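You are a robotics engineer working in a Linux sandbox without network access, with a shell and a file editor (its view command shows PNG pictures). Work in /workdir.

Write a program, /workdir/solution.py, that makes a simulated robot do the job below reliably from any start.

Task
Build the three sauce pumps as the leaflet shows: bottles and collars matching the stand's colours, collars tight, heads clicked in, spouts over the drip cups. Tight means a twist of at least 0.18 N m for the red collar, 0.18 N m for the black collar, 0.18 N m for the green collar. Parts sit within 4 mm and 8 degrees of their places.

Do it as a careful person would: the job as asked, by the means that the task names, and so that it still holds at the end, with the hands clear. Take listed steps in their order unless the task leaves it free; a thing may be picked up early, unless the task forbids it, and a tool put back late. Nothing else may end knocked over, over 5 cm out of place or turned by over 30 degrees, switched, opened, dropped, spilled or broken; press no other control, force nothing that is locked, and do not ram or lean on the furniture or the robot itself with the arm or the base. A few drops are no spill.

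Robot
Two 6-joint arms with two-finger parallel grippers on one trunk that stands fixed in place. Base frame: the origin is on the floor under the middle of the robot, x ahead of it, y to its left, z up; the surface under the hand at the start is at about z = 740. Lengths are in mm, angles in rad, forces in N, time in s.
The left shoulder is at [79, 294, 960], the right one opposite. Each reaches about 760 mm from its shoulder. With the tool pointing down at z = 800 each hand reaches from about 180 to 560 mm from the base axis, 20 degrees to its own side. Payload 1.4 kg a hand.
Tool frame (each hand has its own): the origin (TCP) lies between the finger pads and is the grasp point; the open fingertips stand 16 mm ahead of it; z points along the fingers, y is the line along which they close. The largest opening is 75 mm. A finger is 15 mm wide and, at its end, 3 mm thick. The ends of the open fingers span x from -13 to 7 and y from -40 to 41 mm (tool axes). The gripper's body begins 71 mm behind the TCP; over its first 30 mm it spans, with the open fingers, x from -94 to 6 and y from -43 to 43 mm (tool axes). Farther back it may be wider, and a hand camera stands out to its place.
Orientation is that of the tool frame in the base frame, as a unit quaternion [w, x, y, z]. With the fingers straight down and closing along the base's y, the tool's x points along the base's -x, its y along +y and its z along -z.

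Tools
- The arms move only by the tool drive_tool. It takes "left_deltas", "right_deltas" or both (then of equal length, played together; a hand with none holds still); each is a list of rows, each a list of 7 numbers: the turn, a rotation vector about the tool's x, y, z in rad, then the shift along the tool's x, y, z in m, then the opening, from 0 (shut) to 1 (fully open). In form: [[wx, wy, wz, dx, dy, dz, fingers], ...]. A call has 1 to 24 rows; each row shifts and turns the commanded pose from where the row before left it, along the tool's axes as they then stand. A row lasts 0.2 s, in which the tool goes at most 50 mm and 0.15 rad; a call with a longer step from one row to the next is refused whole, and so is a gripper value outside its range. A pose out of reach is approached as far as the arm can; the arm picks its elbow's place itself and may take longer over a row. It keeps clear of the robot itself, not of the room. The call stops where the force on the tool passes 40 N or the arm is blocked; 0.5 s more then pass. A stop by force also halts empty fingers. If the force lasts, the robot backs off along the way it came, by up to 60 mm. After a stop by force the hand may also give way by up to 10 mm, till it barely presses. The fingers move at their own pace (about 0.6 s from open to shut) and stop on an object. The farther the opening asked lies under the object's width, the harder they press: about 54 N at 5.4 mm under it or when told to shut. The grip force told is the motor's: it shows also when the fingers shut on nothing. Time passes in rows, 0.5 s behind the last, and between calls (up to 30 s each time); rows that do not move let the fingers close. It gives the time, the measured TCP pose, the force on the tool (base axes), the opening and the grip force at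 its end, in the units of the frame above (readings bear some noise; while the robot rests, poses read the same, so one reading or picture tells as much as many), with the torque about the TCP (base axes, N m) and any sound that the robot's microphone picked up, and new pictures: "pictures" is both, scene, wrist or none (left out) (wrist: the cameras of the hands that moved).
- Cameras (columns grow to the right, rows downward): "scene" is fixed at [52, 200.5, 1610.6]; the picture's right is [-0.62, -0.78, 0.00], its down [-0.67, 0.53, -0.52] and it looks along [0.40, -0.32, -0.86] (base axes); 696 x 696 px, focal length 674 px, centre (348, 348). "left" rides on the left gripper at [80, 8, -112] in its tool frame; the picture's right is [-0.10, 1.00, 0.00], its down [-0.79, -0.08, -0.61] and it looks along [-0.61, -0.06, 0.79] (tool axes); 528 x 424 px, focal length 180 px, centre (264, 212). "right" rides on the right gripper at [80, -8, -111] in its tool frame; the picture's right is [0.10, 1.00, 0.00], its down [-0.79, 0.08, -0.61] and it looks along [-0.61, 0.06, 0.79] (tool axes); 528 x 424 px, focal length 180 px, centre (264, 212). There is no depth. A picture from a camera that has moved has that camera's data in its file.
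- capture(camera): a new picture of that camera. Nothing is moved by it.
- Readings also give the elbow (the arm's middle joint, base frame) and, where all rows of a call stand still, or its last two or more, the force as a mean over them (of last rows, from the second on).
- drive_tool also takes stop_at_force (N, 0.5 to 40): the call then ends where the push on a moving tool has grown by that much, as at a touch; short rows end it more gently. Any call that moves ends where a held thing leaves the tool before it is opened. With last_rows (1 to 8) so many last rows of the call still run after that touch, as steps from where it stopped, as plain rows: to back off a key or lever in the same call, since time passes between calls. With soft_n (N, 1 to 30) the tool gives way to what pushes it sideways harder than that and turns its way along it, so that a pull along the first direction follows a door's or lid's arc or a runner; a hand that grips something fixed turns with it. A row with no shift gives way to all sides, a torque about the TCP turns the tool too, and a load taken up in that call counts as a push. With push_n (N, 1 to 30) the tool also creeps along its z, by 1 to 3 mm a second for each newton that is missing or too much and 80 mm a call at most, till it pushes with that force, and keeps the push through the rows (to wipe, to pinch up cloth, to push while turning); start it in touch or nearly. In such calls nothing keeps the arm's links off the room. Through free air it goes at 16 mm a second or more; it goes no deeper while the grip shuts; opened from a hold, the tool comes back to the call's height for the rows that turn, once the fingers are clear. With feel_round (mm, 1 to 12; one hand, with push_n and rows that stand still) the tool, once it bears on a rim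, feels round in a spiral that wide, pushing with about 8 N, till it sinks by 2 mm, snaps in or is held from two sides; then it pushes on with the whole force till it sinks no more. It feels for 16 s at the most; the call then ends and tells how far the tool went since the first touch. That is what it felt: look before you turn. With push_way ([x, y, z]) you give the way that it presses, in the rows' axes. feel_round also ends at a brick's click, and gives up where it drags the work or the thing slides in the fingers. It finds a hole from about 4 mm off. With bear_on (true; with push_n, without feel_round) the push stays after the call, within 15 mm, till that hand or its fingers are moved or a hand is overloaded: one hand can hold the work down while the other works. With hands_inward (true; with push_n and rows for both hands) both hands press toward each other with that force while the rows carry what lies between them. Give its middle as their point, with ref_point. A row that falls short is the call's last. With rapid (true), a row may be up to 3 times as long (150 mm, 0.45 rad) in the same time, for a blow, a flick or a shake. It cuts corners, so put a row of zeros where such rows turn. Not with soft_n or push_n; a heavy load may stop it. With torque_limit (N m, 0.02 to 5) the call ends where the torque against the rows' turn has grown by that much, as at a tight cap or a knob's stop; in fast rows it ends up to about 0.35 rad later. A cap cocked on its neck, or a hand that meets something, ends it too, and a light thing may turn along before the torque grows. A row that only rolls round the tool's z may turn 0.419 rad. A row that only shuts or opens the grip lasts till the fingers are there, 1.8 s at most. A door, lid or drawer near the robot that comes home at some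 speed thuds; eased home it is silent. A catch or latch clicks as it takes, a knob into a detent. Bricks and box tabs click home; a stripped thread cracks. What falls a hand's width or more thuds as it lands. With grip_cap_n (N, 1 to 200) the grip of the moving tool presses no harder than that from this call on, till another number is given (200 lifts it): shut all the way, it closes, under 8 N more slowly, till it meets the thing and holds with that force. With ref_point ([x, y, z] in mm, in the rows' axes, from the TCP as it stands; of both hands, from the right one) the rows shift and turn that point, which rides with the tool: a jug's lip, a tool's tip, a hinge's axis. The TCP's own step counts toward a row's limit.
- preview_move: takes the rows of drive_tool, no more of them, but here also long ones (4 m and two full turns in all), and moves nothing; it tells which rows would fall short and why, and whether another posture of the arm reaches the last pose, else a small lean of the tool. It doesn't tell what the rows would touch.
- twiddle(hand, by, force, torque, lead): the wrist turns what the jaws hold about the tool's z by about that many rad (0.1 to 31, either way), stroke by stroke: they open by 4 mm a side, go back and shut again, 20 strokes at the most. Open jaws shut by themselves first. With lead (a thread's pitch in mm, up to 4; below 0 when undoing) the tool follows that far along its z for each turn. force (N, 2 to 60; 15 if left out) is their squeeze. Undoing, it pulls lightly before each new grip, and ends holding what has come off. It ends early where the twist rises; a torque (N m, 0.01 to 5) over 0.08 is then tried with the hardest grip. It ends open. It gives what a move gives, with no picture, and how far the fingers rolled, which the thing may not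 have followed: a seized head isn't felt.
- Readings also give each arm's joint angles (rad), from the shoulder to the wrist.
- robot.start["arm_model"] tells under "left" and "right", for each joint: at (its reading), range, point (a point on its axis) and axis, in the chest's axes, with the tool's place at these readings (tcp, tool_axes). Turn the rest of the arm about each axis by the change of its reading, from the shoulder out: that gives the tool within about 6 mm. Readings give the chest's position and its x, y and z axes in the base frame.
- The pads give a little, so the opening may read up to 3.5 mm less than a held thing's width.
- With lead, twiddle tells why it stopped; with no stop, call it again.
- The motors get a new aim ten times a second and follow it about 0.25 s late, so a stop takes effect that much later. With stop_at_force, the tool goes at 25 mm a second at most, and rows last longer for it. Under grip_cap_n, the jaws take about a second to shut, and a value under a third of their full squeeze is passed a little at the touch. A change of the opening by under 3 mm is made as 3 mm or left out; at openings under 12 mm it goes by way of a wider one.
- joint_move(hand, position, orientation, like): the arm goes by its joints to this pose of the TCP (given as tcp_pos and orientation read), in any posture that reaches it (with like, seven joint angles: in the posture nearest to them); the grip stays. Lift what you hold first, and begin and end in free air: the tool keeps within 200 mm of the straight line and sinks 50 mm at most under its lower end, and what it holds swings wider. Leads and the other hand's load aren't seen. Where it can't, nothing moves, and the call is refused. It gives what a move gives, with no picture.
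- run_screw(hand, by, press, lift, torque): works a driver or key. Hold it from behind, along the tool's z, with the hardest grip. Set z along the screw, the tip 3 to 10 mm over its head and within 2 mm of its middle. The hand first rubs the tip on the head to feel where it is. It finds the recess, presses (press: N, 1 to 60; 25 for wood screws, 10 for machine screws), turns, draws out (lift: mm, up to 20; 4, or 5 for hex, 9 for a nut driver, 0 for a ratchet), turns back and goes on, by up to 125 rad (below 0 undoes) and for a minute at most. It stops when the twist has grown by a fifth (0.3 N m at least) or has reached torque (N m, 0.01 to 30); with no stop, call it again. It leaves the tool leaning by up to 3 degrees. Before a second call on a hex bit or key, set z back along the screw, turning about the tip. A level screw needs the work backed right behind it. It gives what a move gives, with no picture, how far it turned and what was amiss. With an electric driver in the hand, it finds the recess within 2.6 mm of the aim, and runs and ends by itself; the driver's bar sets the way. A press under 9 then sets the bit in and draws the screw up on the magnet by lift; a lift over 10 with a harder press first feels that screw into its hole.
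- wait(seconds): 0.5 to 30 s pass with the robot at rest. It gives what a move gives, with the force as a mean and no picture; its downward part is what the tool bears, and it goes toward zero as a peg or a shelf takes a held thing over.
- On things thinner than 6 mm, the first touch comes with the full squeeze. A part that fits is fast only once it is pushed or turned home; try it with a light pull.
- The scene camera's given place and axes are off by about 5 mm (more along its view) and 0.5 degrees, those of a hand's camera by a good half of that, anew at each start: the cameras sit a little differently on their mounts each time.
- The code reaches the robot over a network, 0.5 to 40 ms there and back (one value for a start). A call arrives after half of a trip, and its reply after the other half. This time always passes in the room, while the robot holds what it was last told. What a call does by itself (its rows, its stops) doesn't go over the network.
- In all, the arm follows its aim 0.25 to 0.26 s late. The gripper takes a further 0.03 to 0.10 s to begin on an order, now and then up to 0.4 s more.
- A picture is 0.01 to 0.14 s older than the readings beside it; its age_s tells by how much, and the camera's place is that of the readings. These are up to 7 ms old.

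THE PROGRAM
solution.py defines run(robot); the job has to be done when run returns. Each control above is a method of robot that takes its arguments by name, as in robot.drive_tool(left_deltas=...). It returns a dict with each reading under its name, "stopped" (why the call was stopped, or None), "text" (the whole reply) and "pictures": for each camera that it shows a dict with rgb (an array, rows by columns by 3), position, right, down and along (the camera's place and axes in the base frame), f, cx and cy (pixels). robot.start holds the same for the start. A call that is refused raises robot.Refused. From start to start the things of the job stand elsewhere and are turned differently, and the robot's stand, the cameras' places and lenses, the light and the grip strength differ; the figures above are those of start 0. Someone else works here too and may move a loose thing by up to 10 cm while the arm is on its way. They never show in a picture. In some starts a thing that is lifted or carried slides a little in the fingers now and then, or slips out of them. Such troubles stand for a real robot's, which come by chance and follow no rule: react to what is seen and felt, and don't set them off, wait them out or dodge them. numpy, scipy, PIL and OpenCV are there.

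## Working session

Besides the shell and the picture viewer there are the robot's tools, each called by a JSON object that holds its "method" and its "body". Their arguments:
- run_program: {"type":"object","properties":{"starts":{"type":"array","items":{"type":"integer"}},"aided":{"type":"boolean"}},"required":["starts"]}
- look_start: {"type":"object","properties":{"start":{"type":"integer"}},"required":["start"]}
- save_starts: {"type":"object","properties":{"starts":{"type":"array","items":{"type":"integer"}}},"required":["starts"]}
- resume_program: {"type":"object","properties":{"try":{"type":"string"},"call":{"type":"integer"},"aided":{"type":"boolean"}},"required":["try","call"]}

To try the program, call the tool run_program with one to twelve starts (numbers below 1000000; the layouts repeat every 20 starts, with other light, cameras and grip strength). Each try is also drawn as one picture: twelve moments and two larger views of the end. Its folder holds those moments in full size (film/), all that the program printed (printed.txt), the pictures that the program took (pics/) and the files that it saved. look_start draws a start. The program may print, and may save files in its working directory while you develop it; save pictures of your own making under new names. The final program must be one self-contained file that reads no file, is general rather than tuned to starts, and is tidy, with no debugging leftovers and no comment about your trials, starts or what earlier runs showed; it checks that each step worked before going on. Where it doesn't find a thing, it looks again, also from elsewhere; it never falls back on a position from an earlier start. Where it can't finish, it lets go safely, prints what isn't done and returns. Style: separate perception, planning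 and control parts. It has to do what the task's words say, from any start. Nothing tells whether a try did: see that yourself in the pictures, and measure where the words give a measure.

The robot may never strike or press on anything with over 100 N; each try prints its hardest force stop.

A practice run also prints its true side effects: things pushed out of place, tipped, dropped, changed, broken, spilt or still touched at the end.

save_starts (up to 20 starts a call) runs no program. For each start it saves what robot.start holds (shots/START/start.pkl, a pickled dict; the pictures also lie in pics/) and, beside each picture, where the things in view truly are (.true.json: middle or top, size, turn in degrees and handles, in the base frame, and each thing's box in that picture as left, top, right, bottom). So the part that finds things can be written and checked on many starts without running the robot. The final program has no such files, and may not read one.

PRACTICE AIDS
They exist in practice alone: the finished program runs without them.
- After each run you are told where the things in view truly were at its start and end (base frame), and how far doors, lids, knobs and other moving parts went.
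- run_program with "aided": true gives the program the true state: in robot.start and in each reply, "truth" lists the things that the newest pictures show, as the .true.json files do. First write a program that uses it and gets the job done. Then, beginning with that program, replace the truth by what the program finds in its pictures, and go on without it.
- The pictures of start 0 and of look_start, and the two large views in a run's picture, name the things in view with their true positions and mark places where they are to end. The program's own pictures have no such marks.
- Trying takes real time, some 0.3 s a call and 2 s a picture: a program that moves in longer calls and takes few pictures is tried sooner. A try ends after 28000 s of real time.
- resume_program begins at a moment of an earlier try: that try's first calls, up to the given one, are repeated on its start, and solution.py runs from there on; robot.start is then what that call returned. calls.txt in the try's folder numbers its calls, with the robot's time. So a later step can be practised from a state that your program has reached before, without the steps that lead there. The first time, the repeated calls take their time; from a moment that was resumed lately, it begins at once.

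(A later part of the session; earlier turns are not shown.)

```bash
cd /workdir && ls && wc -l src/*.py
```

```text
cache
dev
old
pics
runs
shots
snap
solution.py
src
start0
   294 src/a_geometry.py
   325 src/b_models.py
   208 src/c_kinematics.py
   323 src/d_vision.py
   130 src/e_world.py
   383 src/f_detect.py
   250 src/f_track.py
   240 src/g_paths.py
   488 src/h_grasps.py
   144 src/i_plans.py
   184 src/j_control.py
   144 src/k_looking.py
   353 src/l_skills.py
   210 src/m_job.py
  3676 total
```

```bash
cd /workdir && cat src/l_skills.py
```

```text
from k_looking import *

# ======================================================================================================================
# Control: handling the parts
# ======================================================================================================================

GRIP_FORCE = {"drip cup": 12, "bottle": 45, "tube": 45, "collar": 45, "spring": 25, "head": 45}
TOWING_GRIP, TOWING_STEP = 45, 12.0
TIGHT_TWIST, BEAR_DOWN, CLICK_PUSHES = 0.3, 2.5, (17, 23, 30)


def shows_tight(twists):
    """Whether the last twists, read step by step, lie surely above what the task asks for."""
    return twists[-1] >= 1.5 * TIGHT_TWIST or min(twists[-2:]) >= TIGHT_TWIST


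class Hands:
    def __init__(self, lookout):
        self.lookout, self.control, self.world, self.random = lookout, lookout.control, lookout.world, lookout.random
        self.failed_grips = []

    def router(self, part, goals=(), ignoring=(), foreseen=()):
        return Router(self.world, part, goals, self.random, self.failed_grips, ignoring, foreseen)

    def holder(self, part):
        return next((arm for arm in self.world.arms if arm.held is part), None)

    def _find_again(self, arm, part, fit):
        """Gives up a part that a close look does not bear out. One that has been sought anew may show less clearly."""
        sought = any(norm(part.middle - place) < 40 for place in self.world.doubted)
        if fit.count > 10 and fit.support < arm.clarity * (0.43 if sought else 0.6 if part.kind is SPRING else 0.75):
            self.world.forget(part)
            raise Setback(f"the {part.kind} is not where it was", part.middle)

    def _pinch(self, arm, name, width, force):
        self.control.shut(arm, force)
        P('  shut', arm.opening, width, self.control.reply[arm.name + '_grasp_force'])  #dbg
        if not width - 4.5 < arm.opening < width + 2.5:
            raise Setback(f"the fingers have missed the {name}", arm.tool[:3, 3])

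    def take(self, part, hold, earlier):
        """Lifts a part, or leaves it alone if a close look shows that the plan no longer suits it.

        That look is added to the earlier ones, and the more of them there are, the more leeway a plan has.
        """
        arm, control, world = hold.arm, self.control, self.world
        planned = Part(part.kind, hold.part_pose)
        part.pose, grip = planned.pose, inverse(planned.pose) @ hold.tool
        site, closing = apply(inverse(planned.pose), hold.site), hold.closing @ planned.pose[:3, :3]
        self.failed_grips.append(hold.tool)
        control.set_fingers(arm, hold.opening)
        control.go(arm, arm.readings_for(shift(hold.hand_way) @ hold.tool))
        views = [self.lookout.look_from_above(), self.lookout.look(arm, part)][::-1]
        self._find_again(arm, part, refit_resting(world, part, views + earlier, 4 * DEG, 2.5, lookalikes(part)))
        P('  truth', tell_truth(part))  #dbg
        before, now = self.router(part).hand_clearance(np.array([hold.tool, part.pose @ grip]), hold.opening)
        P('  room', before, now)  #dbg
        if farthest_shift(planned, part.pose) > 5 + 7 * len(earlier) or now < min(before, 2) - 1 - len(earlier):
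            earlier.append(views[0])
            self.failed_grips.pop()
            return
        control.settle(arm, shift(0.85 * hold.hand_way) @ part.pose @ grip, 2.0, 1)
        control.glide(arm, part.pose @ grip, 9)
        refit_resting(world, part, [self.lookout.look(arm, part)])
        P('  at grip', pose_step(arm.tool, part.pose @ grip) * D6, control.force(arm))  #dbg
        if gap_between(arm.tool, part.pose @ grip)[0] > 7 or control.force(arm) @ unit(hold.hand_way) > 18:
            raise Setback(f"the way to the {part.kind} is blocked", part.middle)
        control.settle(arm, part.pose @ grip, 1.5, 1)
        in_hand = inverse(arm.tool) @ part.pose
        in_hand = turned(in_hand, rot_between(in_hand[:3, :3] @ closing, EY), apply(in_hand, site))
        try:
            self._pinch(arm, part.kind, hold.width, GRIP_FORCE[part.kind.name])
        except Setback:
            world.forget(part)
            raise
        arm.held, arm.site, arm.held_width = part, site, arm.opening
        arm.in_hand = shift(-apply(in_hand, site)[1] * EY) @ in_hand
        seen = refit_held(world, arm, self.lookout.look(arm))
        control.glide(arm, shift(hold.part_way) @ arm.tool)
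        view = self.lookout.look(arm)
        if not notice_slip(world, arm, view) and not seen:
            refit_held(world, arm, view)
        self.failed_grips.pop()
        earlier.clear()

    def bring(self, hold):
        """Carries the held part to the upper end of the straight way to a berth; gives False if it slid on the way."""
        arm = hold.arm
        self.control.go(arm, arm.readings_for(shift(hold.part_way) @ hold.tool))
        return not notice_slip(self.world, arm, self.lookout.look(arm))

    def _let_go(self, hold):
        """Opens the hand, draws it back and gives views of what it has left."""
        arm, part = hold.arm, hold.arm.held
        self.control.press(arm, 1, 2)
        self.control.release(arm, hold.opening)
        self.control.glide(arm, shift(hold.hand_way) @ arm.tool)
        return [self.lookout.look_from_above(), self.lookout.look(arm, part)][::-1]

    def put_down(self, hold):
        arm, part = hold.arm, hold.arm.held
        self.control.settle(arm, shift(hold.part_way) @ hold.tool, 2.0, 1)
        self.control.glide(arm, shift(5 * EZ) @ hold.tool)
        self.control.sink(arm, 11)
        views = self._let_go(hold)
        part.pose = laid_to_rest(part.kind, shift(-part.kind.hover(part.pose) * EZ) @ part.pose)
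        self._find_again(arm, part, refit_resting(self.world, part, views, 6 * DEG, 4))

    def carry(self, router):
        """Brings the router's part above one of its goals, by way of other grips if need be; gives the hold there."""
        part, looks = router.part, []
        for _ in range(11):
            arm = self.holder(part)
            cost, holds = router.plan_leaving(arm) if arm else router.plan_taking()
            P('PLAN', 'leave' if arm else 'take', part.kind, part.middle, cost, *map(describe, holds))  #dbg
            if not holds:
                break
            if not arm:
                self.take(part, holds[0], looks)
            elif self.bring(holds[0]):
                if holds[0].berth in router.goals:
                    return holds[0]
                self.put_down(holds[0])
        raise Setback(f"no way for the {part.kind}")

    def set_aside(self, part, away_from=None):
        self.put_down(self.carry(self.router(part).aim_at_free_places(away_from)))

    def lower_and_let_go(self, arm):
        part = arm.held
        self.control.sink(arm, arm.tool[2, 3] - TABLE_Z)
        self.control.press(arm, 1, 2)
        self.control.release(arm, arm.opening + 2 * FINGER_ROOM)
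        raise Setback(f"the {part.kind} was put down short of its place", part.middle)

    def _sight(self, arm, stack, mouth):
        """Finds a pump's parts one by one, from where the held part does not hide them."""
        tool = plan_sighting(self.world, arm, self.lookout.last_view[arm], stack, mouth)
        if tool is not None:
            self.control.glide(arm, tool)
        view = self.lookout.look(arm, *stack)
        steer_by(self.world, arm, view, stack, mouth)
        for part in stack[::-1]:
            refit_seated(self.world, part, [view], (0.1, 0.7))
        snap(view, [arm.held, *stack], self.world.all_but(None), 'sight', mouth, 60, 5)  #dbg

    def _tip_offset(self, arm, colour):
        """Looks where the held part's tip is from its mouth."""
        part, name = arm.held, arm.held.kind.name
        stack, mouth = self.world.stack(name, colour), self.world.spot(name, colour, FITTINGS[name].mouth)
        view = self.lookout.glance(arm) if stack else self.lookout.look(arm)
        if stack:
            steer_by(self.world, arm, view, stack, mouth)
        snap(view, [part, *stack], self.world.all_but(None), 'aim', mouth, 50, 6)  #dbg
        return apply(part.pose, on_axis(FITTINGS[name].tip)) - mouth, view

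    def _aim(self, arm, colour, offset):
        """Steers the held part's tip to an offset from its mouth, by sight; gives the offset that it got to."""
        part, fitting = arm.held, FITTINGS[arm.held.kind.name]
        target = self.world.spot(part.kind.name, colour, fitting.mouth) + offset
        for gain in (1, 1, 0.7, 0.7):
            self.control.glide(arm, blend(arm.tool, tool_over(arm, on_axis(fitting.tip), target), gain))
            miss = self._tip_offset(arm, colour)[0] - offset
            P('  miss', miss, np.degrees(part.pose[:2, 2]))  #dbg
            if norm(miss[:2]) < 0.25 + 0.35 * fitting.play and angle_between(part.pose[:3, 2], EZ) < 1.5 * DEG:
                break
        return offset + miss

    def insert(self, hold, colour):
        """Puts the held part into its pump: it aims, feels whether the tip goes in, and aims anew if not."""
        arm, part, control, world = hold.arm, hold.arm.held, self.control, self.world
        fitting, stack = FITTINGS[part.kind.name], world.stack(part.kind.name, colour)
        mouth, depth = world.spot(part.kind.name, colour, fitting.mouth), fitting.mouth - fitting.tip - hold.berth.pose[2, 3]

        def entered():
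            return fitting.mouth - apply(part.pose, on_axis(fitting.tip))[2]

        if fitting.play < 1:
            self._sight(arm, stack, mouth)
        if fitting.tip:
            control.glide(arm, tool_over(arm, np.zeros(3), mouth + 7 * EZ))
        hunch = Hunch(mouth - apply(tool_over(arm, on_axis(fitting.tip), mouth), arm.mount[:3, 3]), fitting.play)
        for attempt in range(6):
            start = self._aim(arm, colour, hunch.aim() + (3.5 if attempt else 5) * EZ)
            control.sink(arm, 10 - entered())
            P('  ENTERED', entered(), 'of', depth, 'from', start @ axes_from(EZ, hunch.sight), tell_truth(part))  #dbg
            past_rim = entered() > 6.5
            if past_rim:
                control.sink(arm, depth + 3 - entered())
            if entered() > depth - max(5, depth / 4):
                break
            offset, view = self._tip_offset(arm, colour)
            P('  on rim at', offset @ axes_from(EZ, hunch.sight))  #dbg
            if not notice_slip(world, arm, view):
                hunch.rule_out(start, offset)
                if attempt == 0 and not past_rim and part.kind is not HEAD:
                    hunch.feel_depth(offset)
            control.glide(arm, shift((6 + max(entered(), 0)) * EZ) @ arm.tool)
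        else:
            self.failed_grips.append(hold.tool)
            control.glide(arm, shift(20 * EZ) @ arm.tool)
            self.set_aside(part)
            raise Setback(f"the {part.kind} does not go in")
        P('  DOWN', entered(), 'of', depth)  #dbg
        views = self._let_go(hold)
        part.station = colour
        self.confirm(part, views)

    def confirm(self, part, views):
        """Makes sure that a part sits in its pump, by more views if these leave a doubt."""
        if sits_right(self.world, part, views):
            return
        views = self.lookout.look_around(part.middle + 15 * STAR, 2, part.middle[2] + np.array([70, 150]))
        if not views or not sits_right(self.world, part, views):
            part.station, part.fast = None, False
            raise Setback(f"the {part.kind} does not sit right", part.middle)

    def _close_in(self, part, height, width, angle):
        """Brings open fingers about a seated part, so that they can turn it; gives the stroke."""
        stroke = plan_stroke(self.world, part, apply(part.pose, on_axis(height)), width, angle)
        if stroke is None:
            raise Setback(f"no grip turns the {part.kind}")
        arm, centre = stroke.arm, apply(part.pose, on_axis(height))
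        P('STROKE', arm.name, np.degrees([angle, stroke.angle, np.arccos(-stroke.grip[2, 2])]))  #dbg
        self.control.set_fingers(arm, stroke.opening)
        self.control.go(arm, arm.readings_for(shift(centre + stroke.hand_way) @ stroke.grip))
        self._track(arm, part, height, self.lookout.look(arm, part))
        self.control.glide(arm, shift(apply(part.pose, on_axis(height))) @ stroke.grip, 10)
        return stroke

    def _track(self, arm, part, height, view):
        stack = self.world.stack(part.kind.name, part.station)
        steer_by(self.world, arm, view, stack if part.kind is HEAD else [part, *stack], apply(part.pose, on_axis(height)))
        if part.kind is HEAD:
            part.pose = seat_of(self.world, part, part.station)
            refit_head(self.world, part, [view], 50 * DEG)
        snap(view, [part, *stack], self.world.all_but(None), 'track', part.middle)  #dbg

    def _grip_axis(self, part, height, width, stroke, force):
        self._track(stroke.arm, part, height, self.lookout.glance(stroke.arm))
        self.control.settle(stroke.arm, shift(apply(part.pose, on_axis(height))) @ stroke.grip, 1.5, 1)
        try:
            self._pinch(stroke.arm, part.kind, width, force)
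        except Setback:
            part.station = part.station if part.kind is not HEAD else None
            raise

    def _draw_back(self, part, stroke):
        self.control.glide(stroke.arm, shift(stroke.hand_way) @ stroke.arm.tool)
        self.confirm(part, [self.lookout.look(stroke.arm, part), self.lookout.look_from_above()])

    def tighten(self, collar):
        """Screws a collar down till the twist, less that of a stroke with open fingers, shows it tight."""
        control, height, width = self.control, COLLAR_HEIGHT / 2 + 1, 2 * COLLAR_RADIUS
        stroke = self._close_in(collar, height, width, -4 * np.pi)
        arm, count = stroke.arm, int(abs(stroke.angle) / (26 * DEG)) + 1
        idle, twists, swung = [], [0.0], abs(stroke.angle)
        for _ in range(count):
            control.swing(arm, collar.middle, stroke.angle / count)
            idle.append(control.twist(arm))
        for _ in range(int(8 * np.pi / abs(stroke.angle)) + 1):
            control.swing(arm, collar.middle, swung)
            self._grip_axis(collar, height, width, stroke, GRIP_FORCE["collar"])
            swung = 0.0
            while swung < abs(stroke.angle) - 3 * DEG and not shows_tight(twists):
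                step = min((10 if collar.pose[2, 3] < NEARLY_TIGHT_LEVEL else 30) * DEG, abs(stroke.angle) - swung)
                lead = THREAD_PITCH * step / (2 * np.pi)
                control.swing(arm, collar.middle, -step, -lead - BEAR_DOWN * (swung == 0))
                collar.pose[2, 3], swung = max(TIGHT_LEVEL, collar.pose[2, 3] - lead), swung + step
                twists.append(control.twist(arm) - np.median(idle))
            P('  twists', np.array(twists[-6:]) * 100, 'idle', np.array(idle) * 100, 'turned', (106 - collar.pose[2, 3]) * 120, 'off', arm.tool[:3, 3] - apply(collar.pose, on_axis(height)), control.force(arm), arm.opening)  #dbg
            collar.fast = shows_tight(twists)
            if collar.fast:
                control.swing(arm, collar.middle, 4 * DEG, BEAR_DOWN)
            control.release(arm, stroke.opening)
            if collar.fast:
                control.swing(arm, collar.middle, swung)
                return self._draw_back(collar, stroke)
        raise Setback(f"the {collar.kind} does not get tight")

    def click_in(self, head):
        """Turns a head's spout over its cup, as far as one grip allows, and once it is there pushes the head home."""
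        control, height, width = self.control, (STEM_HEIGHT + HEAD_HEIGHT) / 2 + 1, 2 * KNOB_RADIUS
        stroke = self._close_in(head, height, width, spout_miss(head))
        arm, swung, (low, high) = stroke.arm, 0.0, sorted((0, stroke.angle))
        self._grip_axis(head, height, width, stroke, GRIP_FORCE["head"])
        self._track(arm, head, height, self.lookout.glance(arm))
        for _ in range(3):
            angle, centre = np.clip(spout_miss(head), low - swung - 0.2, high - swung + 0.2), head.pose[:3, 3]
            P('  spout', np.degrees([spout_miss(head), angle]))  #dbg
            if abs(angle) < 1.5 * DEG:
                break
            control.swing(arm, centre, angle)
            head.pose, swung = turned(head.pose, rot(angle * EZ), centre), swung + angle
            self._track(arm, head, height, self.lookout.look(arm, head))
        if abs(spout_miss(head)) < 3.5 * DEG:
            self._push_home(arm, head)
        control.release(arm, stroke.opening)
        self._draw_back(head, replace(stroke, hand_way=rot(swung * EZ) @ stroke.hand_way))
        if not is_done(head):
            raise Setback("the head is not clicked in with its spout over the cup")

    def _push_home(self, arm, head):
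        for force in CLICK_PUSHES:
            before = arm.tool[2, 3]  #dbg
            self.control.press(arm, force, 8)
            P('  push', force, head.fast, before - arm.tool[2, 3], self.control.force(arm))  #dbg
            if head.fast:
                break
        self.control.press(arm, 1, 8)
        P('  relaxed', before - arm.tool[2, 3], self.control.force(arm))  #dbg

    def tow_board(self, offset, enough=lambda: False):
        """Slides the board by a peg or a socket, till that is at an offset from its first place or it is enough."""
        control, world = self.control, self.world

        def way_left(pin):
            return apply(world.first_place, pin + offset) - pin

        hold = plan_towing(world, way_left(np.array([0, HOLDER_YS[1], 0])))
        if hold is None:
            raise Setback("no grip slides the board")
        arm = hold.arm
        control.set_fingers(arm, hold.opening)
        control.go(arm, arm.readings_for(shift(hold.hand_way) @ hold.tool))
        for share in (0.4, 0):
            self.lookout.look(arm)
            control.glide(arm, shift(share * hold.hand_way) @ hold.tool, 9)
        self._pinch(arm, "peg or socket", hold.width, TOWING_GRIP)
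        course = unit(way_left(hold.site)) @ world.first_place[:3, :3]
        for _ in range(24):
            way, ahead = way_left(hold.site), world.first_place[:3, :3] @ course
            P('  tow', way, control.force(arm))  #dbg
            if way @ ahead < 2 or enough():
                break
            control.glide(arm, shift(0.5 * way - max(0.5 * way @ ahead - TOWING_STEP, 0) * ahead) @ arm.tool, 4)
            self.lookout.look_from_above()
        control.rest(arm, 10, soft_n=2)
        P('  eased', control.force(arm))  #dbg
        control.release(arm, hold.opening)
        control.glide(arm, shift(hold.hand_way) @ arm.tool)
        self.lookout.look_from_above()
        self.lookout.look(arm)
        P('  towed', pose_step(np.eye(4), world.first_place) * D6)  #dbg

    def come_free(self):
        """After a setback: opens an empty hand a little, and takes each hand up and away from what it may touch."""
        for arm in self.world.arms:
            if not arm.held and self.control.fingers[arm] == 0:
                self.control.release(arm, arm.opening + 10)
            path = work_free(Space.of(self.world, arm), arm.q, 25)
            if len(path) > 1:
                self.control.follow(arm, path, CREEP_PACE)
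```

```bash
cd /workdir && cat src/f_track.py src/m_job.py
```

```text
from f_detect import *

# ======================================================================================================================
# Perception: keeping track of the parts that are known
# ======================================================================================================================

FINE, COARSE = (2.5, 1.2, 0.7, 0.6), (6, 3, 1.5, 1, 0.7)


def farthest_shift(part, pose):
    """How far a part's surface would have to go for it to take this pose; a turn that does not show is left out."""
    if not part.kind.turns:
        pose = frame(rot_between(part.pose[:3, 2], pose[:3, 2]) @ part.pose[:3, :3], pose[:3, 3])
    return norm(apply(pose, part.kind.corners) - apply(part.pose, part.kind.corners)).max()


def lookalikes(part):
    """Other poses for which a loose part may have been mistaken, or into which it may have sunk."""
    kind, poses = part.kind, [] if part.kind in (SPRING, TUBE) else [flipped(part.kind, part.pose)]
    if kind is HEAD:
        poses += [*spun(part.pose, 10), *spun(poses[0], 2)]
    if kind.hover(part.pose) > 2:
        poses.append(laid_to_rest(kind, shift(-kind.hover(part.pose) * EZ) @ part.pose))
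    return poses


def refit_resting(world, part, views, turn=2 * DEG, way=1.5, rivals=()):
    """Corrects the pose of a part that lies loose, if the views bear it out; a rival pose has to fit clearly better."""
    scene = world.all_but(part)
    fit = fit_part(views, part, scene, turn, way, (3, 1.5, 1, 0.7))
    for pose in rivals:
        rival = fit_part(views, Part(part.kind, pose), scene, 3 * turn, 1.5 * way, COARSE)
        lead = plausibility(part.kind, rival) - plausibility(part.kind, fit)
        if rival.support > 0.4 and lead > 0.04 and rival.count > 0.6 * fit.count:
            P('  rival', fit.count, fit.support, rival.count, rival.support)  #dbg
            fit = rival
    P('  refit', part.kind, pose_step(part.pose @ shift(part.shape.centre), fit.pose @ shift(part.shape.centre)) * D6, fit.count, fit.support)  #dbg
    if fit.good:
        part.pose = fit.pose
    snap(views[0], [part], world.bodies(), 'refit', part.middle)  #dbg
    return fit


def refit_seated(world, part, views, way, along=()):
    """Corrects the place of a part that stands plumb, and of those that go along with it.

    way is the doubt about it: one number, or one along the first view's line of sight and one across it.
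    """
    centre = on_axis(part.shape.centre[2])
    sight, deep = axes_from(EZ, apply(part.pose, centre) - views[0].eye), np.broadcast_to(way, 2)
    covariance = block_diag(np.diag(np.square([0.001, 0.001, 0.03])), sight * np.square([deep[1], deep[0], 0.4]) @ sight.T)
    fit = fit_body(views, part, [body for body in world.all_but(part) if body not in along], covariance, FINE, centre, along)
    P('  seated' if not along else '  track', part.kind, apply(fit.pose, centre) - apply(part.pose, centre), fit.count, fit.support)  #dbg
    if fit.usable:
        moved = upright(apply(fit.pose, centre) * (1, 1, 0) + part.pose[2, 3] * EZ, heading(fit.pose[:3, 0]))
        motion = moved @ inverse(part.pose)
        for body in (part, *along):
            body.pose = motion @ body.pose
    return fit


def refit_level(world, collar, views):
    """A loose collar rests higher by up to a pitch, as the starts of the threads happen to meet."""
    def support(pose):
        return fit_body(views, Body(collar.shape, pose), world.all_but(collar), spread(0.002, 0.3), FINE[1:]).support

    higher = shift(0.8 * THREAD_PITCH * EZ) @ collar.pose
    if support(higher) > support(collar.pose) + 0.1:
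        collar.pose = higher


def refit_head(world, head, views, reach=np.pi):
    """Turns a seated head to where the views show its spout. Till it is clicked in, it leans and swings freely."""
    scene, covariance = world.all_but(head), np.diag(np.square([0.05, 0.05, 0.15, 0.7, 0.7, 0.8]))
    angles = heading(head.pose[:3, 0]) + np.arange(-reach, reach, 12 * DEG)
    fit = max((fit_body(views, Body(head.shape, pose), scene, covariance, (4, 2, 1, 0.7), np.zeros(3))
               for pose in upright(head.pose[:3, 3], angles)), key=lambda fit: fit.merit)
    P('  head', pose_step(head.pose, fit.pose) * D6, 'heading', np.degrees(heading(fit.pose[:3, 0])), fit.count, fit.support, tell_truth(head))  #dbg
    if fit.good:
        head.pose = upright(head.pose[:3, 3], heading(fit.pose[:3, 0]))
    return fit


def steer_by(world, arm, view, stack, point):
    """Corrects the hand's pose, across the line of sight to a point, by where a pump's parts show in its view."""
    sight = axes_from(point - view.eye, EZ)
    covariance = block_diag((0.25 * DEG) ** 2 * np.eye(3), sight * np.square([1.5, 1.5, 0.1]) @ sight.T)
    fit = fit_body([view], stack[0], [body for body in world.all_but(stack[0]) if body not in stack], covariance, FINE,
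                   apply(inverse(stack[0].pose), point), stack[1:])
    P('  steer', apply(fit.pose @ inverse(stack[0].pose), point) - point, fit.count, fit.support)  #dbg
    if fit.usable:
        back = stack[0].pose @ inverse(fit.pose)
        view.pose = back @ view.pose
        arm.saw_tool_at(back @ arm.tool)


def fit_held(world, arm, view, swing, slide, widths):
    """The held part's pose, if it may have swung between the pads and slid across the line of sight."""
    part, tool = arm.held, arm.tool[:3, :3]
    sight = axes_from(apply(part.pose, arm.site) - view.eye, tool[:, 1])
    covariance = block_diag(tool * np.square([0.7 * DEG, swing, 0.7 * DEG]) @ tool.T,
                            sight * np.square([slide, 0.5, 0.05]) @ sight.T)
    return fit_body([view], part, world.all_but(part), covariance, widths, arm.site)


def set_held(arm, pose):
    P('  in hand', arm.held.kind, pose_step(arm.in_hand @ shift(arm.site), inverse(arm.tool) @ pose @ shift(arm.site)) * D6)  #dbg
    arm.held.pose, arm.in_hand = pose, inverse(arm.tool) @ pose


def refit_held(world, arm, view):
    """Corrects the held part's pose in the hand a little; tells whether the view showed it."""
    fit = fit_held(world, arm, view, 0.7 * DEG, 1.2, FINE)
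    shown = fit.support > 0.25 and fit.count > 6
    if shown:
        set_held(arm, fit.pose)
    return shown


def notice_slip(world, arm, view):
    """Corrects the held part's pose in the hand only if another one fits clearly better; tells whether it did.

    A picture hardly shows a slip along the line of sight, so that share is inferred: things slip downward.
    """
    part = arm.held
    firm = fit_held(world, arm, view, 0.3 * DEG, 0.4, FINE[1:])
    slipped = max((fit_held(world, arm, view, *doubt) for doubt in (
        (3 * DEG, 2, FINE), (8 * DEG, 5, COARSE), (20 * DEG, 8, (12, *COARSE)))), key=lambda fit: fit.support)
    moved = farthest_shift(part, slipped.pose)
    P('  slip?', firm.count, firm.support, slipped.count, slipped.support, moved)  #dbg
    slid = slipped.good and slipped.support - firm.support > max(0.37 * slipped.support, 5.5 / slipped.count) and moved > 1
    if slid:
        site, closing = apply(part.pose, arm.site), arm.tool[:3, 1]
        sight, down = unit(site - view.eye), closing * closing[2] - EZ
        shown = down - sight * (sight @ down)
        fall = max(0, (apply(slipped.pose, arm.site) - site) @ shown / (shown @ shown + 0.05))
        set_held(arm, shift(fall * (sight @ down) * sight) @ slipped.pose)
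        refit_held(world, arm, view)
    snap(view, [part], world.all_but(None), 'slipped' if slid else 'held', part.middle)  #dbg
    return slid


def check_loose_parts(world, views, low, high):
    """Corrects the loose parts between two corners, and strikes out those that the views show to be gone."""
    for part in world.loose():
        near = best_views(views, part, 5) if (part.middle > low).all() and (part.middle < high).all() else []
        if near:
            fit = refit_resting(world, part, near, 4 * DEG, 2.5, lookalikes(part))
            if fit.count > 60 and fit.support < 0.3:
                world.parts.remove(part)
                P('  struck out', part.kind, part.middle)  #dbg


def seat_of(world, part, colour):
    """The pose, nearest in its heading, at which a part sits in a pump."""
    name = part.kind.name
    lowest = {"collar": TIGHT_LEVEL, "head": CLICKED_LEVEL}.get(name, FITTINGS[name].seat)
    highest = FITTINGS[name].seat + THREAD_PITCH * (name == "collar")
    level = lowest if part.fast else np.clip(part.pose[2, 3], lowest, highest)
    return upright(world.spot(name, colour, level), heading(part.pose[:3, 0]))


def spout_miss(head):
    """The angle by which a head has to turn for its spout to be over the cup."""
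    return wrap(SPOUT_HEADING - heading(head.pose[:3, 0]))


def is_done(part):
    """Whether a part that sits in its pump needs no more work."""
    if part.kind is HEAD:
        return part.fast and abs(spout_miss(part)) < 5 * DEG
    return part.fast or part.kind.name != "collar"


def holds_spring(world, tube, views):
    """Whether a coil shows in a tube's mouth, which is dark and smooth when empty; None if no view shows the mouth."""
    scene, fillings = [body for body in world.all_but(tube) if body.shape is not SPRING.shape], []
    for view in best_views(views, tube, 5):
        pose = fit_body([view], tube, scene, spread(0.002, 1), FINE).pose
        rim, coil = (apply(pose, circle_points(on_axis(TUBE_HEIGHT), EZ, radius, 20)[0]) for radius in (9, 5.6))
        pixels, depth = view.project(np.array([rim, coil]))
        shown = view.inside(pixels, depth).all() and (first_hits(scene + view.robot, view.eye, rim - view.eye)[0] > 1).all()
        if shown and 2 * BORE_RADIUS * view.focal / depth.mean() * unit(view.eye - rim[0])[2] > 9:
            rim, coil = view.colours(pixels)
            fillings.append((np.percentile(coil[:, 0], 80) + np.median(coil[:, 3])) / np.percentile(rim[:, 0], 70))
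    P('  mouth', tube.station, np.array(fillings) * 100)  #dbg
    return np.median(fillings) > 0.6 if fillings else None


def sits_right(world, part, views):
    """Whether the views bear out that a part sits in its pump; its pose and those of the parts under it follow them."""
    name = part.kind.name
    stack, part.pose = world.stack(name, part.station), seat_of(world, part, part.station)
    if part.kind is HEAD:
        refit_seated(world, stack[0], views, 1.5, stack[1:])
        part.pose = seat_of(world, part, part.station)
        fit = refit_head(world, part, views)
        snap(views[0], [Body(part.shape, fit.pose)], world.all_but(part), 'sits', part.middle)  #dbg
        return fit.support > 0.42 and gap_between(fit.pose, part.pose)[0] < 3.5
    if part.kind is SPRING:
        refit_seated(world, stack[0], views, 1.5, [*stack[1:], part])
        snap(views[0], [part], world.bodies(), 'sits', part.middle)  #dbg
        return bool(holds_spring(world, stack[0], views))
    if stack:
        refit_seated(world, part, views, 1.5, stack)
    if name == "collar" and not part.fast:
        refit_level(world, part, views)
    seat = seat_of(world, part, part.station)
    seated = refit_seated(world, part, views, 0.5 if stack else 2.0)
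    free = fit_body(views, part, world.all_but(part), spread(10 * DEG, 5), COARSE)
    P('  sits?', part.kind, part.pose[:3, 3] - seat[:3, 3], np.degrees(heading(part.pose[:3, 0])), seated.count, seated.support, 'free', free.support, pose_step(part.pose, free.pose) * D6, tell_truth(part))  #dbg
    snap(views[0], [part], world.bodies(), 'sits', part.middle)  #dbg
    astray = free.support > seated.support + 0.15 and farthest_shift(part, free.pose) > FITTINGS[name].snug
    on_ring = part.kind is CUP and angle_between(free.pose[:3, 2], EZ) > 4 * DEG and free.pose[2, 3] > seat[2, 3] + 0.4
    if free.good and (astray or on_ring):
        part.pose = free.pose
        return False
    return seated.support > 0.2 and norm(part.pose[:2, 3] - seat[:2, 3]) < 3.7


def check_pumps(world, views):
    """Strikes out each pump whose bottle the views show to be gone from its pocket."""
    for colour in STATION_Y:
        bottle = world.seated("bottle", colour)
        if bottle:
            fit = fit_body(best_views(views, bottle, 4), bottle, world.all_but(bottle), spread(0.02, 1.5), (3, 1.5, 1, 0.7))
            P('  pump', colour, fit.count, fit.support)  #dbg
            if fit.count > 100 and fit.support < 0.2:
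                world.parts = [part for part in world.parts if part.station != colour or part.kind is CUP]


def check_springs(world, views):
    """Brings the record in line with what the mouths of the open pumps show."""
    for colour in STATION_Y:
        if all(world.stack("spring", colour)) and not world.seated("head", colour):
            seat = Part(SPRING, upright(world.spot("spring", colour, FITTINGS["spring"].seat)))
            filled, seat.station = holds_spring(world, world.seated("tube", colour), views), colour
            if filled is not None:
                world.parts = [part for part in world.parts if part.kind is not SPRING or norm(part.middle - seat.middle) > 9]
                world.parts += [seat] if filled else []


def recognise_seated(world):
    """Gives a station to each part that was taken for loose but sits in an empty place of a pump."""
    for name, colour in itertools.product(FITTINGS, STATION_Y):
        for part in world.loose():
            if part.kind.name == name != "spring" and part.kind.colour in ("", colour) and all(world.stack(name, colour)):
                miss = farthest_shift(part, seat_of(world, part, colour))
                if not world.seated(name, colour) and miss < FITTINGS[name].snug:
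                    part.station = colour
from l_skills import *

# ======================================================================================================================
# The job
# ======================================================================================================================

MOST_SETBACKS = 7


def lies_far_back(part):
    """Whether a part is behind the rack or behind the board."""
    return part.middle[0] > (RACK_X + 10 if part.middle[1] < -80 else BOARD_HALF[0] - 10)


class Job:
    def __init__(self, robot):
        first = robot.start["pictures"]["scene"]
        self.world = World(find_board(View(first, picture_pose(first))))
        self.control = Controller(robot, self.world)
        self.lookout = Lookout(self.control, np.random.default_rng(0))
        self.hands = Hands(self.lookout)
        self.setbacks = Counter()
        self.farthest_tow = min(-self.world.base_pose[0, 3] - 330, 155)

    def undone(self):
        """The name and the pump of each part that is not done, in the leaflet's order."""
        parts = {task: self.world.seated(*task) for task in itertools.product(FITTINGS, STATION_Y)}
        return [task for task, part in parts.items() if part is None or not is_done(part)]

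    def next_task(self):
        """Within a step, the pump that is farthest from the parts comes first, and one that gave trouble last."""
        undone = self.undone()
        given_up = {colour for name, colour in undone if self.setbacks[name, colour] >= MOST_SETBACKS}
        tasks = [task for task in undone if task[1] not in given_up]
        tasks = [task for task in tasks if task[0] == tasks[0][0]]
        side = sum(np.sign(part.middle[1]) for part in self.world.loose() if tasks and part.kind.name == tasks[0][0])
        return min(tasks, key=lambda task: (self.setbacks[task] // 2, side * STATION_Y[task[1]]), default=None)

    def choose(self, name, colour):
        """A router for the part that is best put in next."""
        def suits(part):
            return part.kind.name == name and part.kind.colour in ("", colour) and part.station is None

        def router_for(part, ignoring=()):
            return self.hands.router(part, berths_in_pump(self.world, part, colour), ignoring)

        for part in [arm.held for arm in self.world.arms if arm.held]:
            if suits(part) and self.setbacks[name, colour] % 2:
                return router_for(part)
        self.empty_hands()
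        if not any(map(suits, self.world.parts)):
            self.lookout.search()
        parts = sorted(filter(suits, self.world.parts), key=lambda part: part.middle[0] - 3 * part.middle[2])
        if not parts:
            self.world.doubted.clear()
            raise Setback(f"no {name} is to be seen")
        return self.easiest(parts, router_for, self.setbacks[name, colour])

    def easiest(self, parts, router_for, setbacks):
        """The router for one of these parts. If all are hard to get at, what is in the way of one is moved first."""
        plans = []
        for router in map(router_for, parts):
            plans.append((router.plan_taking()[0], router))
            if plans[-1][0] < REGRASP_COST:
                break
        cost, router = min(plans, key=lambda plan: plan[0])
        if cost < AWKWARD_COST + 12 - 4 * setbacks:
            return router
        for part, other in itertools.product(parts, self.world.loose()):
            if other is not part and other.distance(apply(part.pose, part.skin), 70).min() < 70:
                if router_for(part, [other]).plan_taking()[0] < min(cost - 4, AWKWARD_COST + 4):
                    self.hands.set_aside(other, part.middle)
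                    return router_for(part)
        for part in filter(lies_far_back, parts):
            if self.world.board_shift() < self.farthest_tow - 20:
                self.draw_board_near(part)
                return router_for(part)
        if cost < NO_WAY:
            return router
        if setbacks % 2:
            self.world.forget(parts[0])
        raise Setback(f"no {parts[0].kind} can be taken", parts[0].middle)

    def draw_board_near(self, part):
        """Slides the board toward the robot, till what is on it no longer keeps the hand from a part on the table."""
        for other in self.world.loose():
            if other.middle[1] < 250 and apply(other.pose, other.kind.corners)[:, 0].min() < -BOARD_HALF[0]:
                self.hands.set_aside(other)
        self.hands.tow_board(-self.farthest_tow * EX, lambda: self.hands.router(part).cost_of_taking() < 4.5)

    def put_board_back(self):
        if self.world.board_shift() > 6 and self.setbacks["board"] < 4 and not any(arm.held for arm in self.world.arms):
            self.setbacks["board"] += 1
            self.attempt(self.hands.tow_board, np.zeros(3))

    def make_way(self):
        """Picks up early, and sets aside, each part that the pumps would put out of reach once they stand."""
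        foreseen = [Part(kind, upright((POCKET_X, y, FITTINGS[kind.name].seat)))
                    for y in STATION_Y.values() for kind in (BOTTLES["red"], TUBE)]

        def shut_in(part):
            return (part.kind.name not in ("drip cup", "bottle") and abs(part.middle[1]) < 195 and part.middle[0] > 0
                    and self.hands.router(part, foreseen=foreseen).cost_of_taking() > 5)

        def router_for(part, ignoring=()):
            return self.hands.router(part, ignoring=ignoring).aim_at_free_places()

        def fetch(part, setbacks):
            self.hands.put_down(self.hands.carry(self.easiest([part], router_for, setbacks)))

        for setbacks in range(3):
            parts = sorted(self.world.loose(), key=lambda part: part.middle[0])
            if all([self.attempt(self.empty_hands) and self.attempt(fetch, part, setbacks)
                    for part in parts if part in self.world.parts and shut_in(part)]):
                break

    def empty_hands(self):
        """Sets aside what the hands hold. What cannot be carried anywhere is put down where it is."""
        for arm in self.world.arms:
            for _ in range(3):
                if arm.held:
                    self.attempt(self.hands.set_aside, arm.held)
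            if arm.held:
                self.hands.lower_and_let_go(arm)

    def level_cups(self):
        """A cup that lies askew on its ring turns in the fingers as they shut, so it is first put down on the flat."""
        for part in self.world.loose():
            if part.kind is CUP and ground(part.middle) == PLATE_Z:
                self.empty_hands()
                self.hands.set_aside(part)

    def do(self, name, colour):
        part = self.world.seated(name, colour)
        P('TASK', name, colour, 'fasten' if part else 'place')  #dbg
        if part is None:
            if name == CUP.name:
                self.attempt(self.level_cups)
            self.hands.insert(self.hands.carry(self.choose(name, colour)), colour)
        else:
            self.empty_hands()
            (self.hands.click_in if part.kind is HEAD else self.hands.tighten)(part)

    def attempt(self, action, *arguments):
        """Tells whether an action came off, and recovers if not."""
        try:
            action(*arguments)
        except Setback as setback:
            self.recover(setback)
            return False
        return True

    def recover(self, setback):
        """Gets the hands clear and takes stock where the trouble was; a part that is lost meanwhile is looked for too."""
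        for _ in range(3):
            P('SETBACK', setback, setback.place)  #dbg
            try:
                self.hands.come_free()
                if setback.place is not None and not any(arm.held for arm in self.world.arms):
                    self.lookout.search(setback.place)
                return
            except Setback as further:
                setback = setback if further.place is None else further

    def build(self):
        while task := self.next_task():
            checkpoint(self, task)  #dbg
            if not self.attempt(self.do, *task):
                self.setbacks[task] += 1
            elif not any(map(lies_far_back, self.world.loose())):
                self.put_board_back()

    def audit(self):
        """Looks over the stand once more; what has got out of place counts as not done."""
        shown = [part for part in self.world.parts if part.station and part.kind in (CUP, HEAD)]
        if shown:
            views = self.lookout.look_around(np.array([part.middle for part in shown]), 2, (220, 290))
            above = self.lookout.look_from_above()
            for part in shown:
                if part in self.world.parts:
                    self.attempt(self.hands.confirm, part, best_views(views, part, 2) + [above])

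    def finish(self):
        """Leaves nothing in the hands, and the hands clear."""
        any(self.attempt(self.empty_hands) for _ in range(3))
        for arm in self.world.arms:
            any(self.attempt(self.control.park, arm) for _ in range(3))

    def run(self):
        self.lookout.survey()
        checkpoint(self, None)  #dbg
        self.make_way()
        self.complete()

    def complete(self):
        for _ in range(3):
            self.build()
            self.put_board_back()
            self.audit()
            if self.next_task() is None:
                break
        self.finish()
        for name, colour in self.undone():
            print(f"Not done: the {name} of the {colour} pump.")
        if not self.undone():
            print("All three pumps are built.")


def run(robot):
    Job(robot).run()
```

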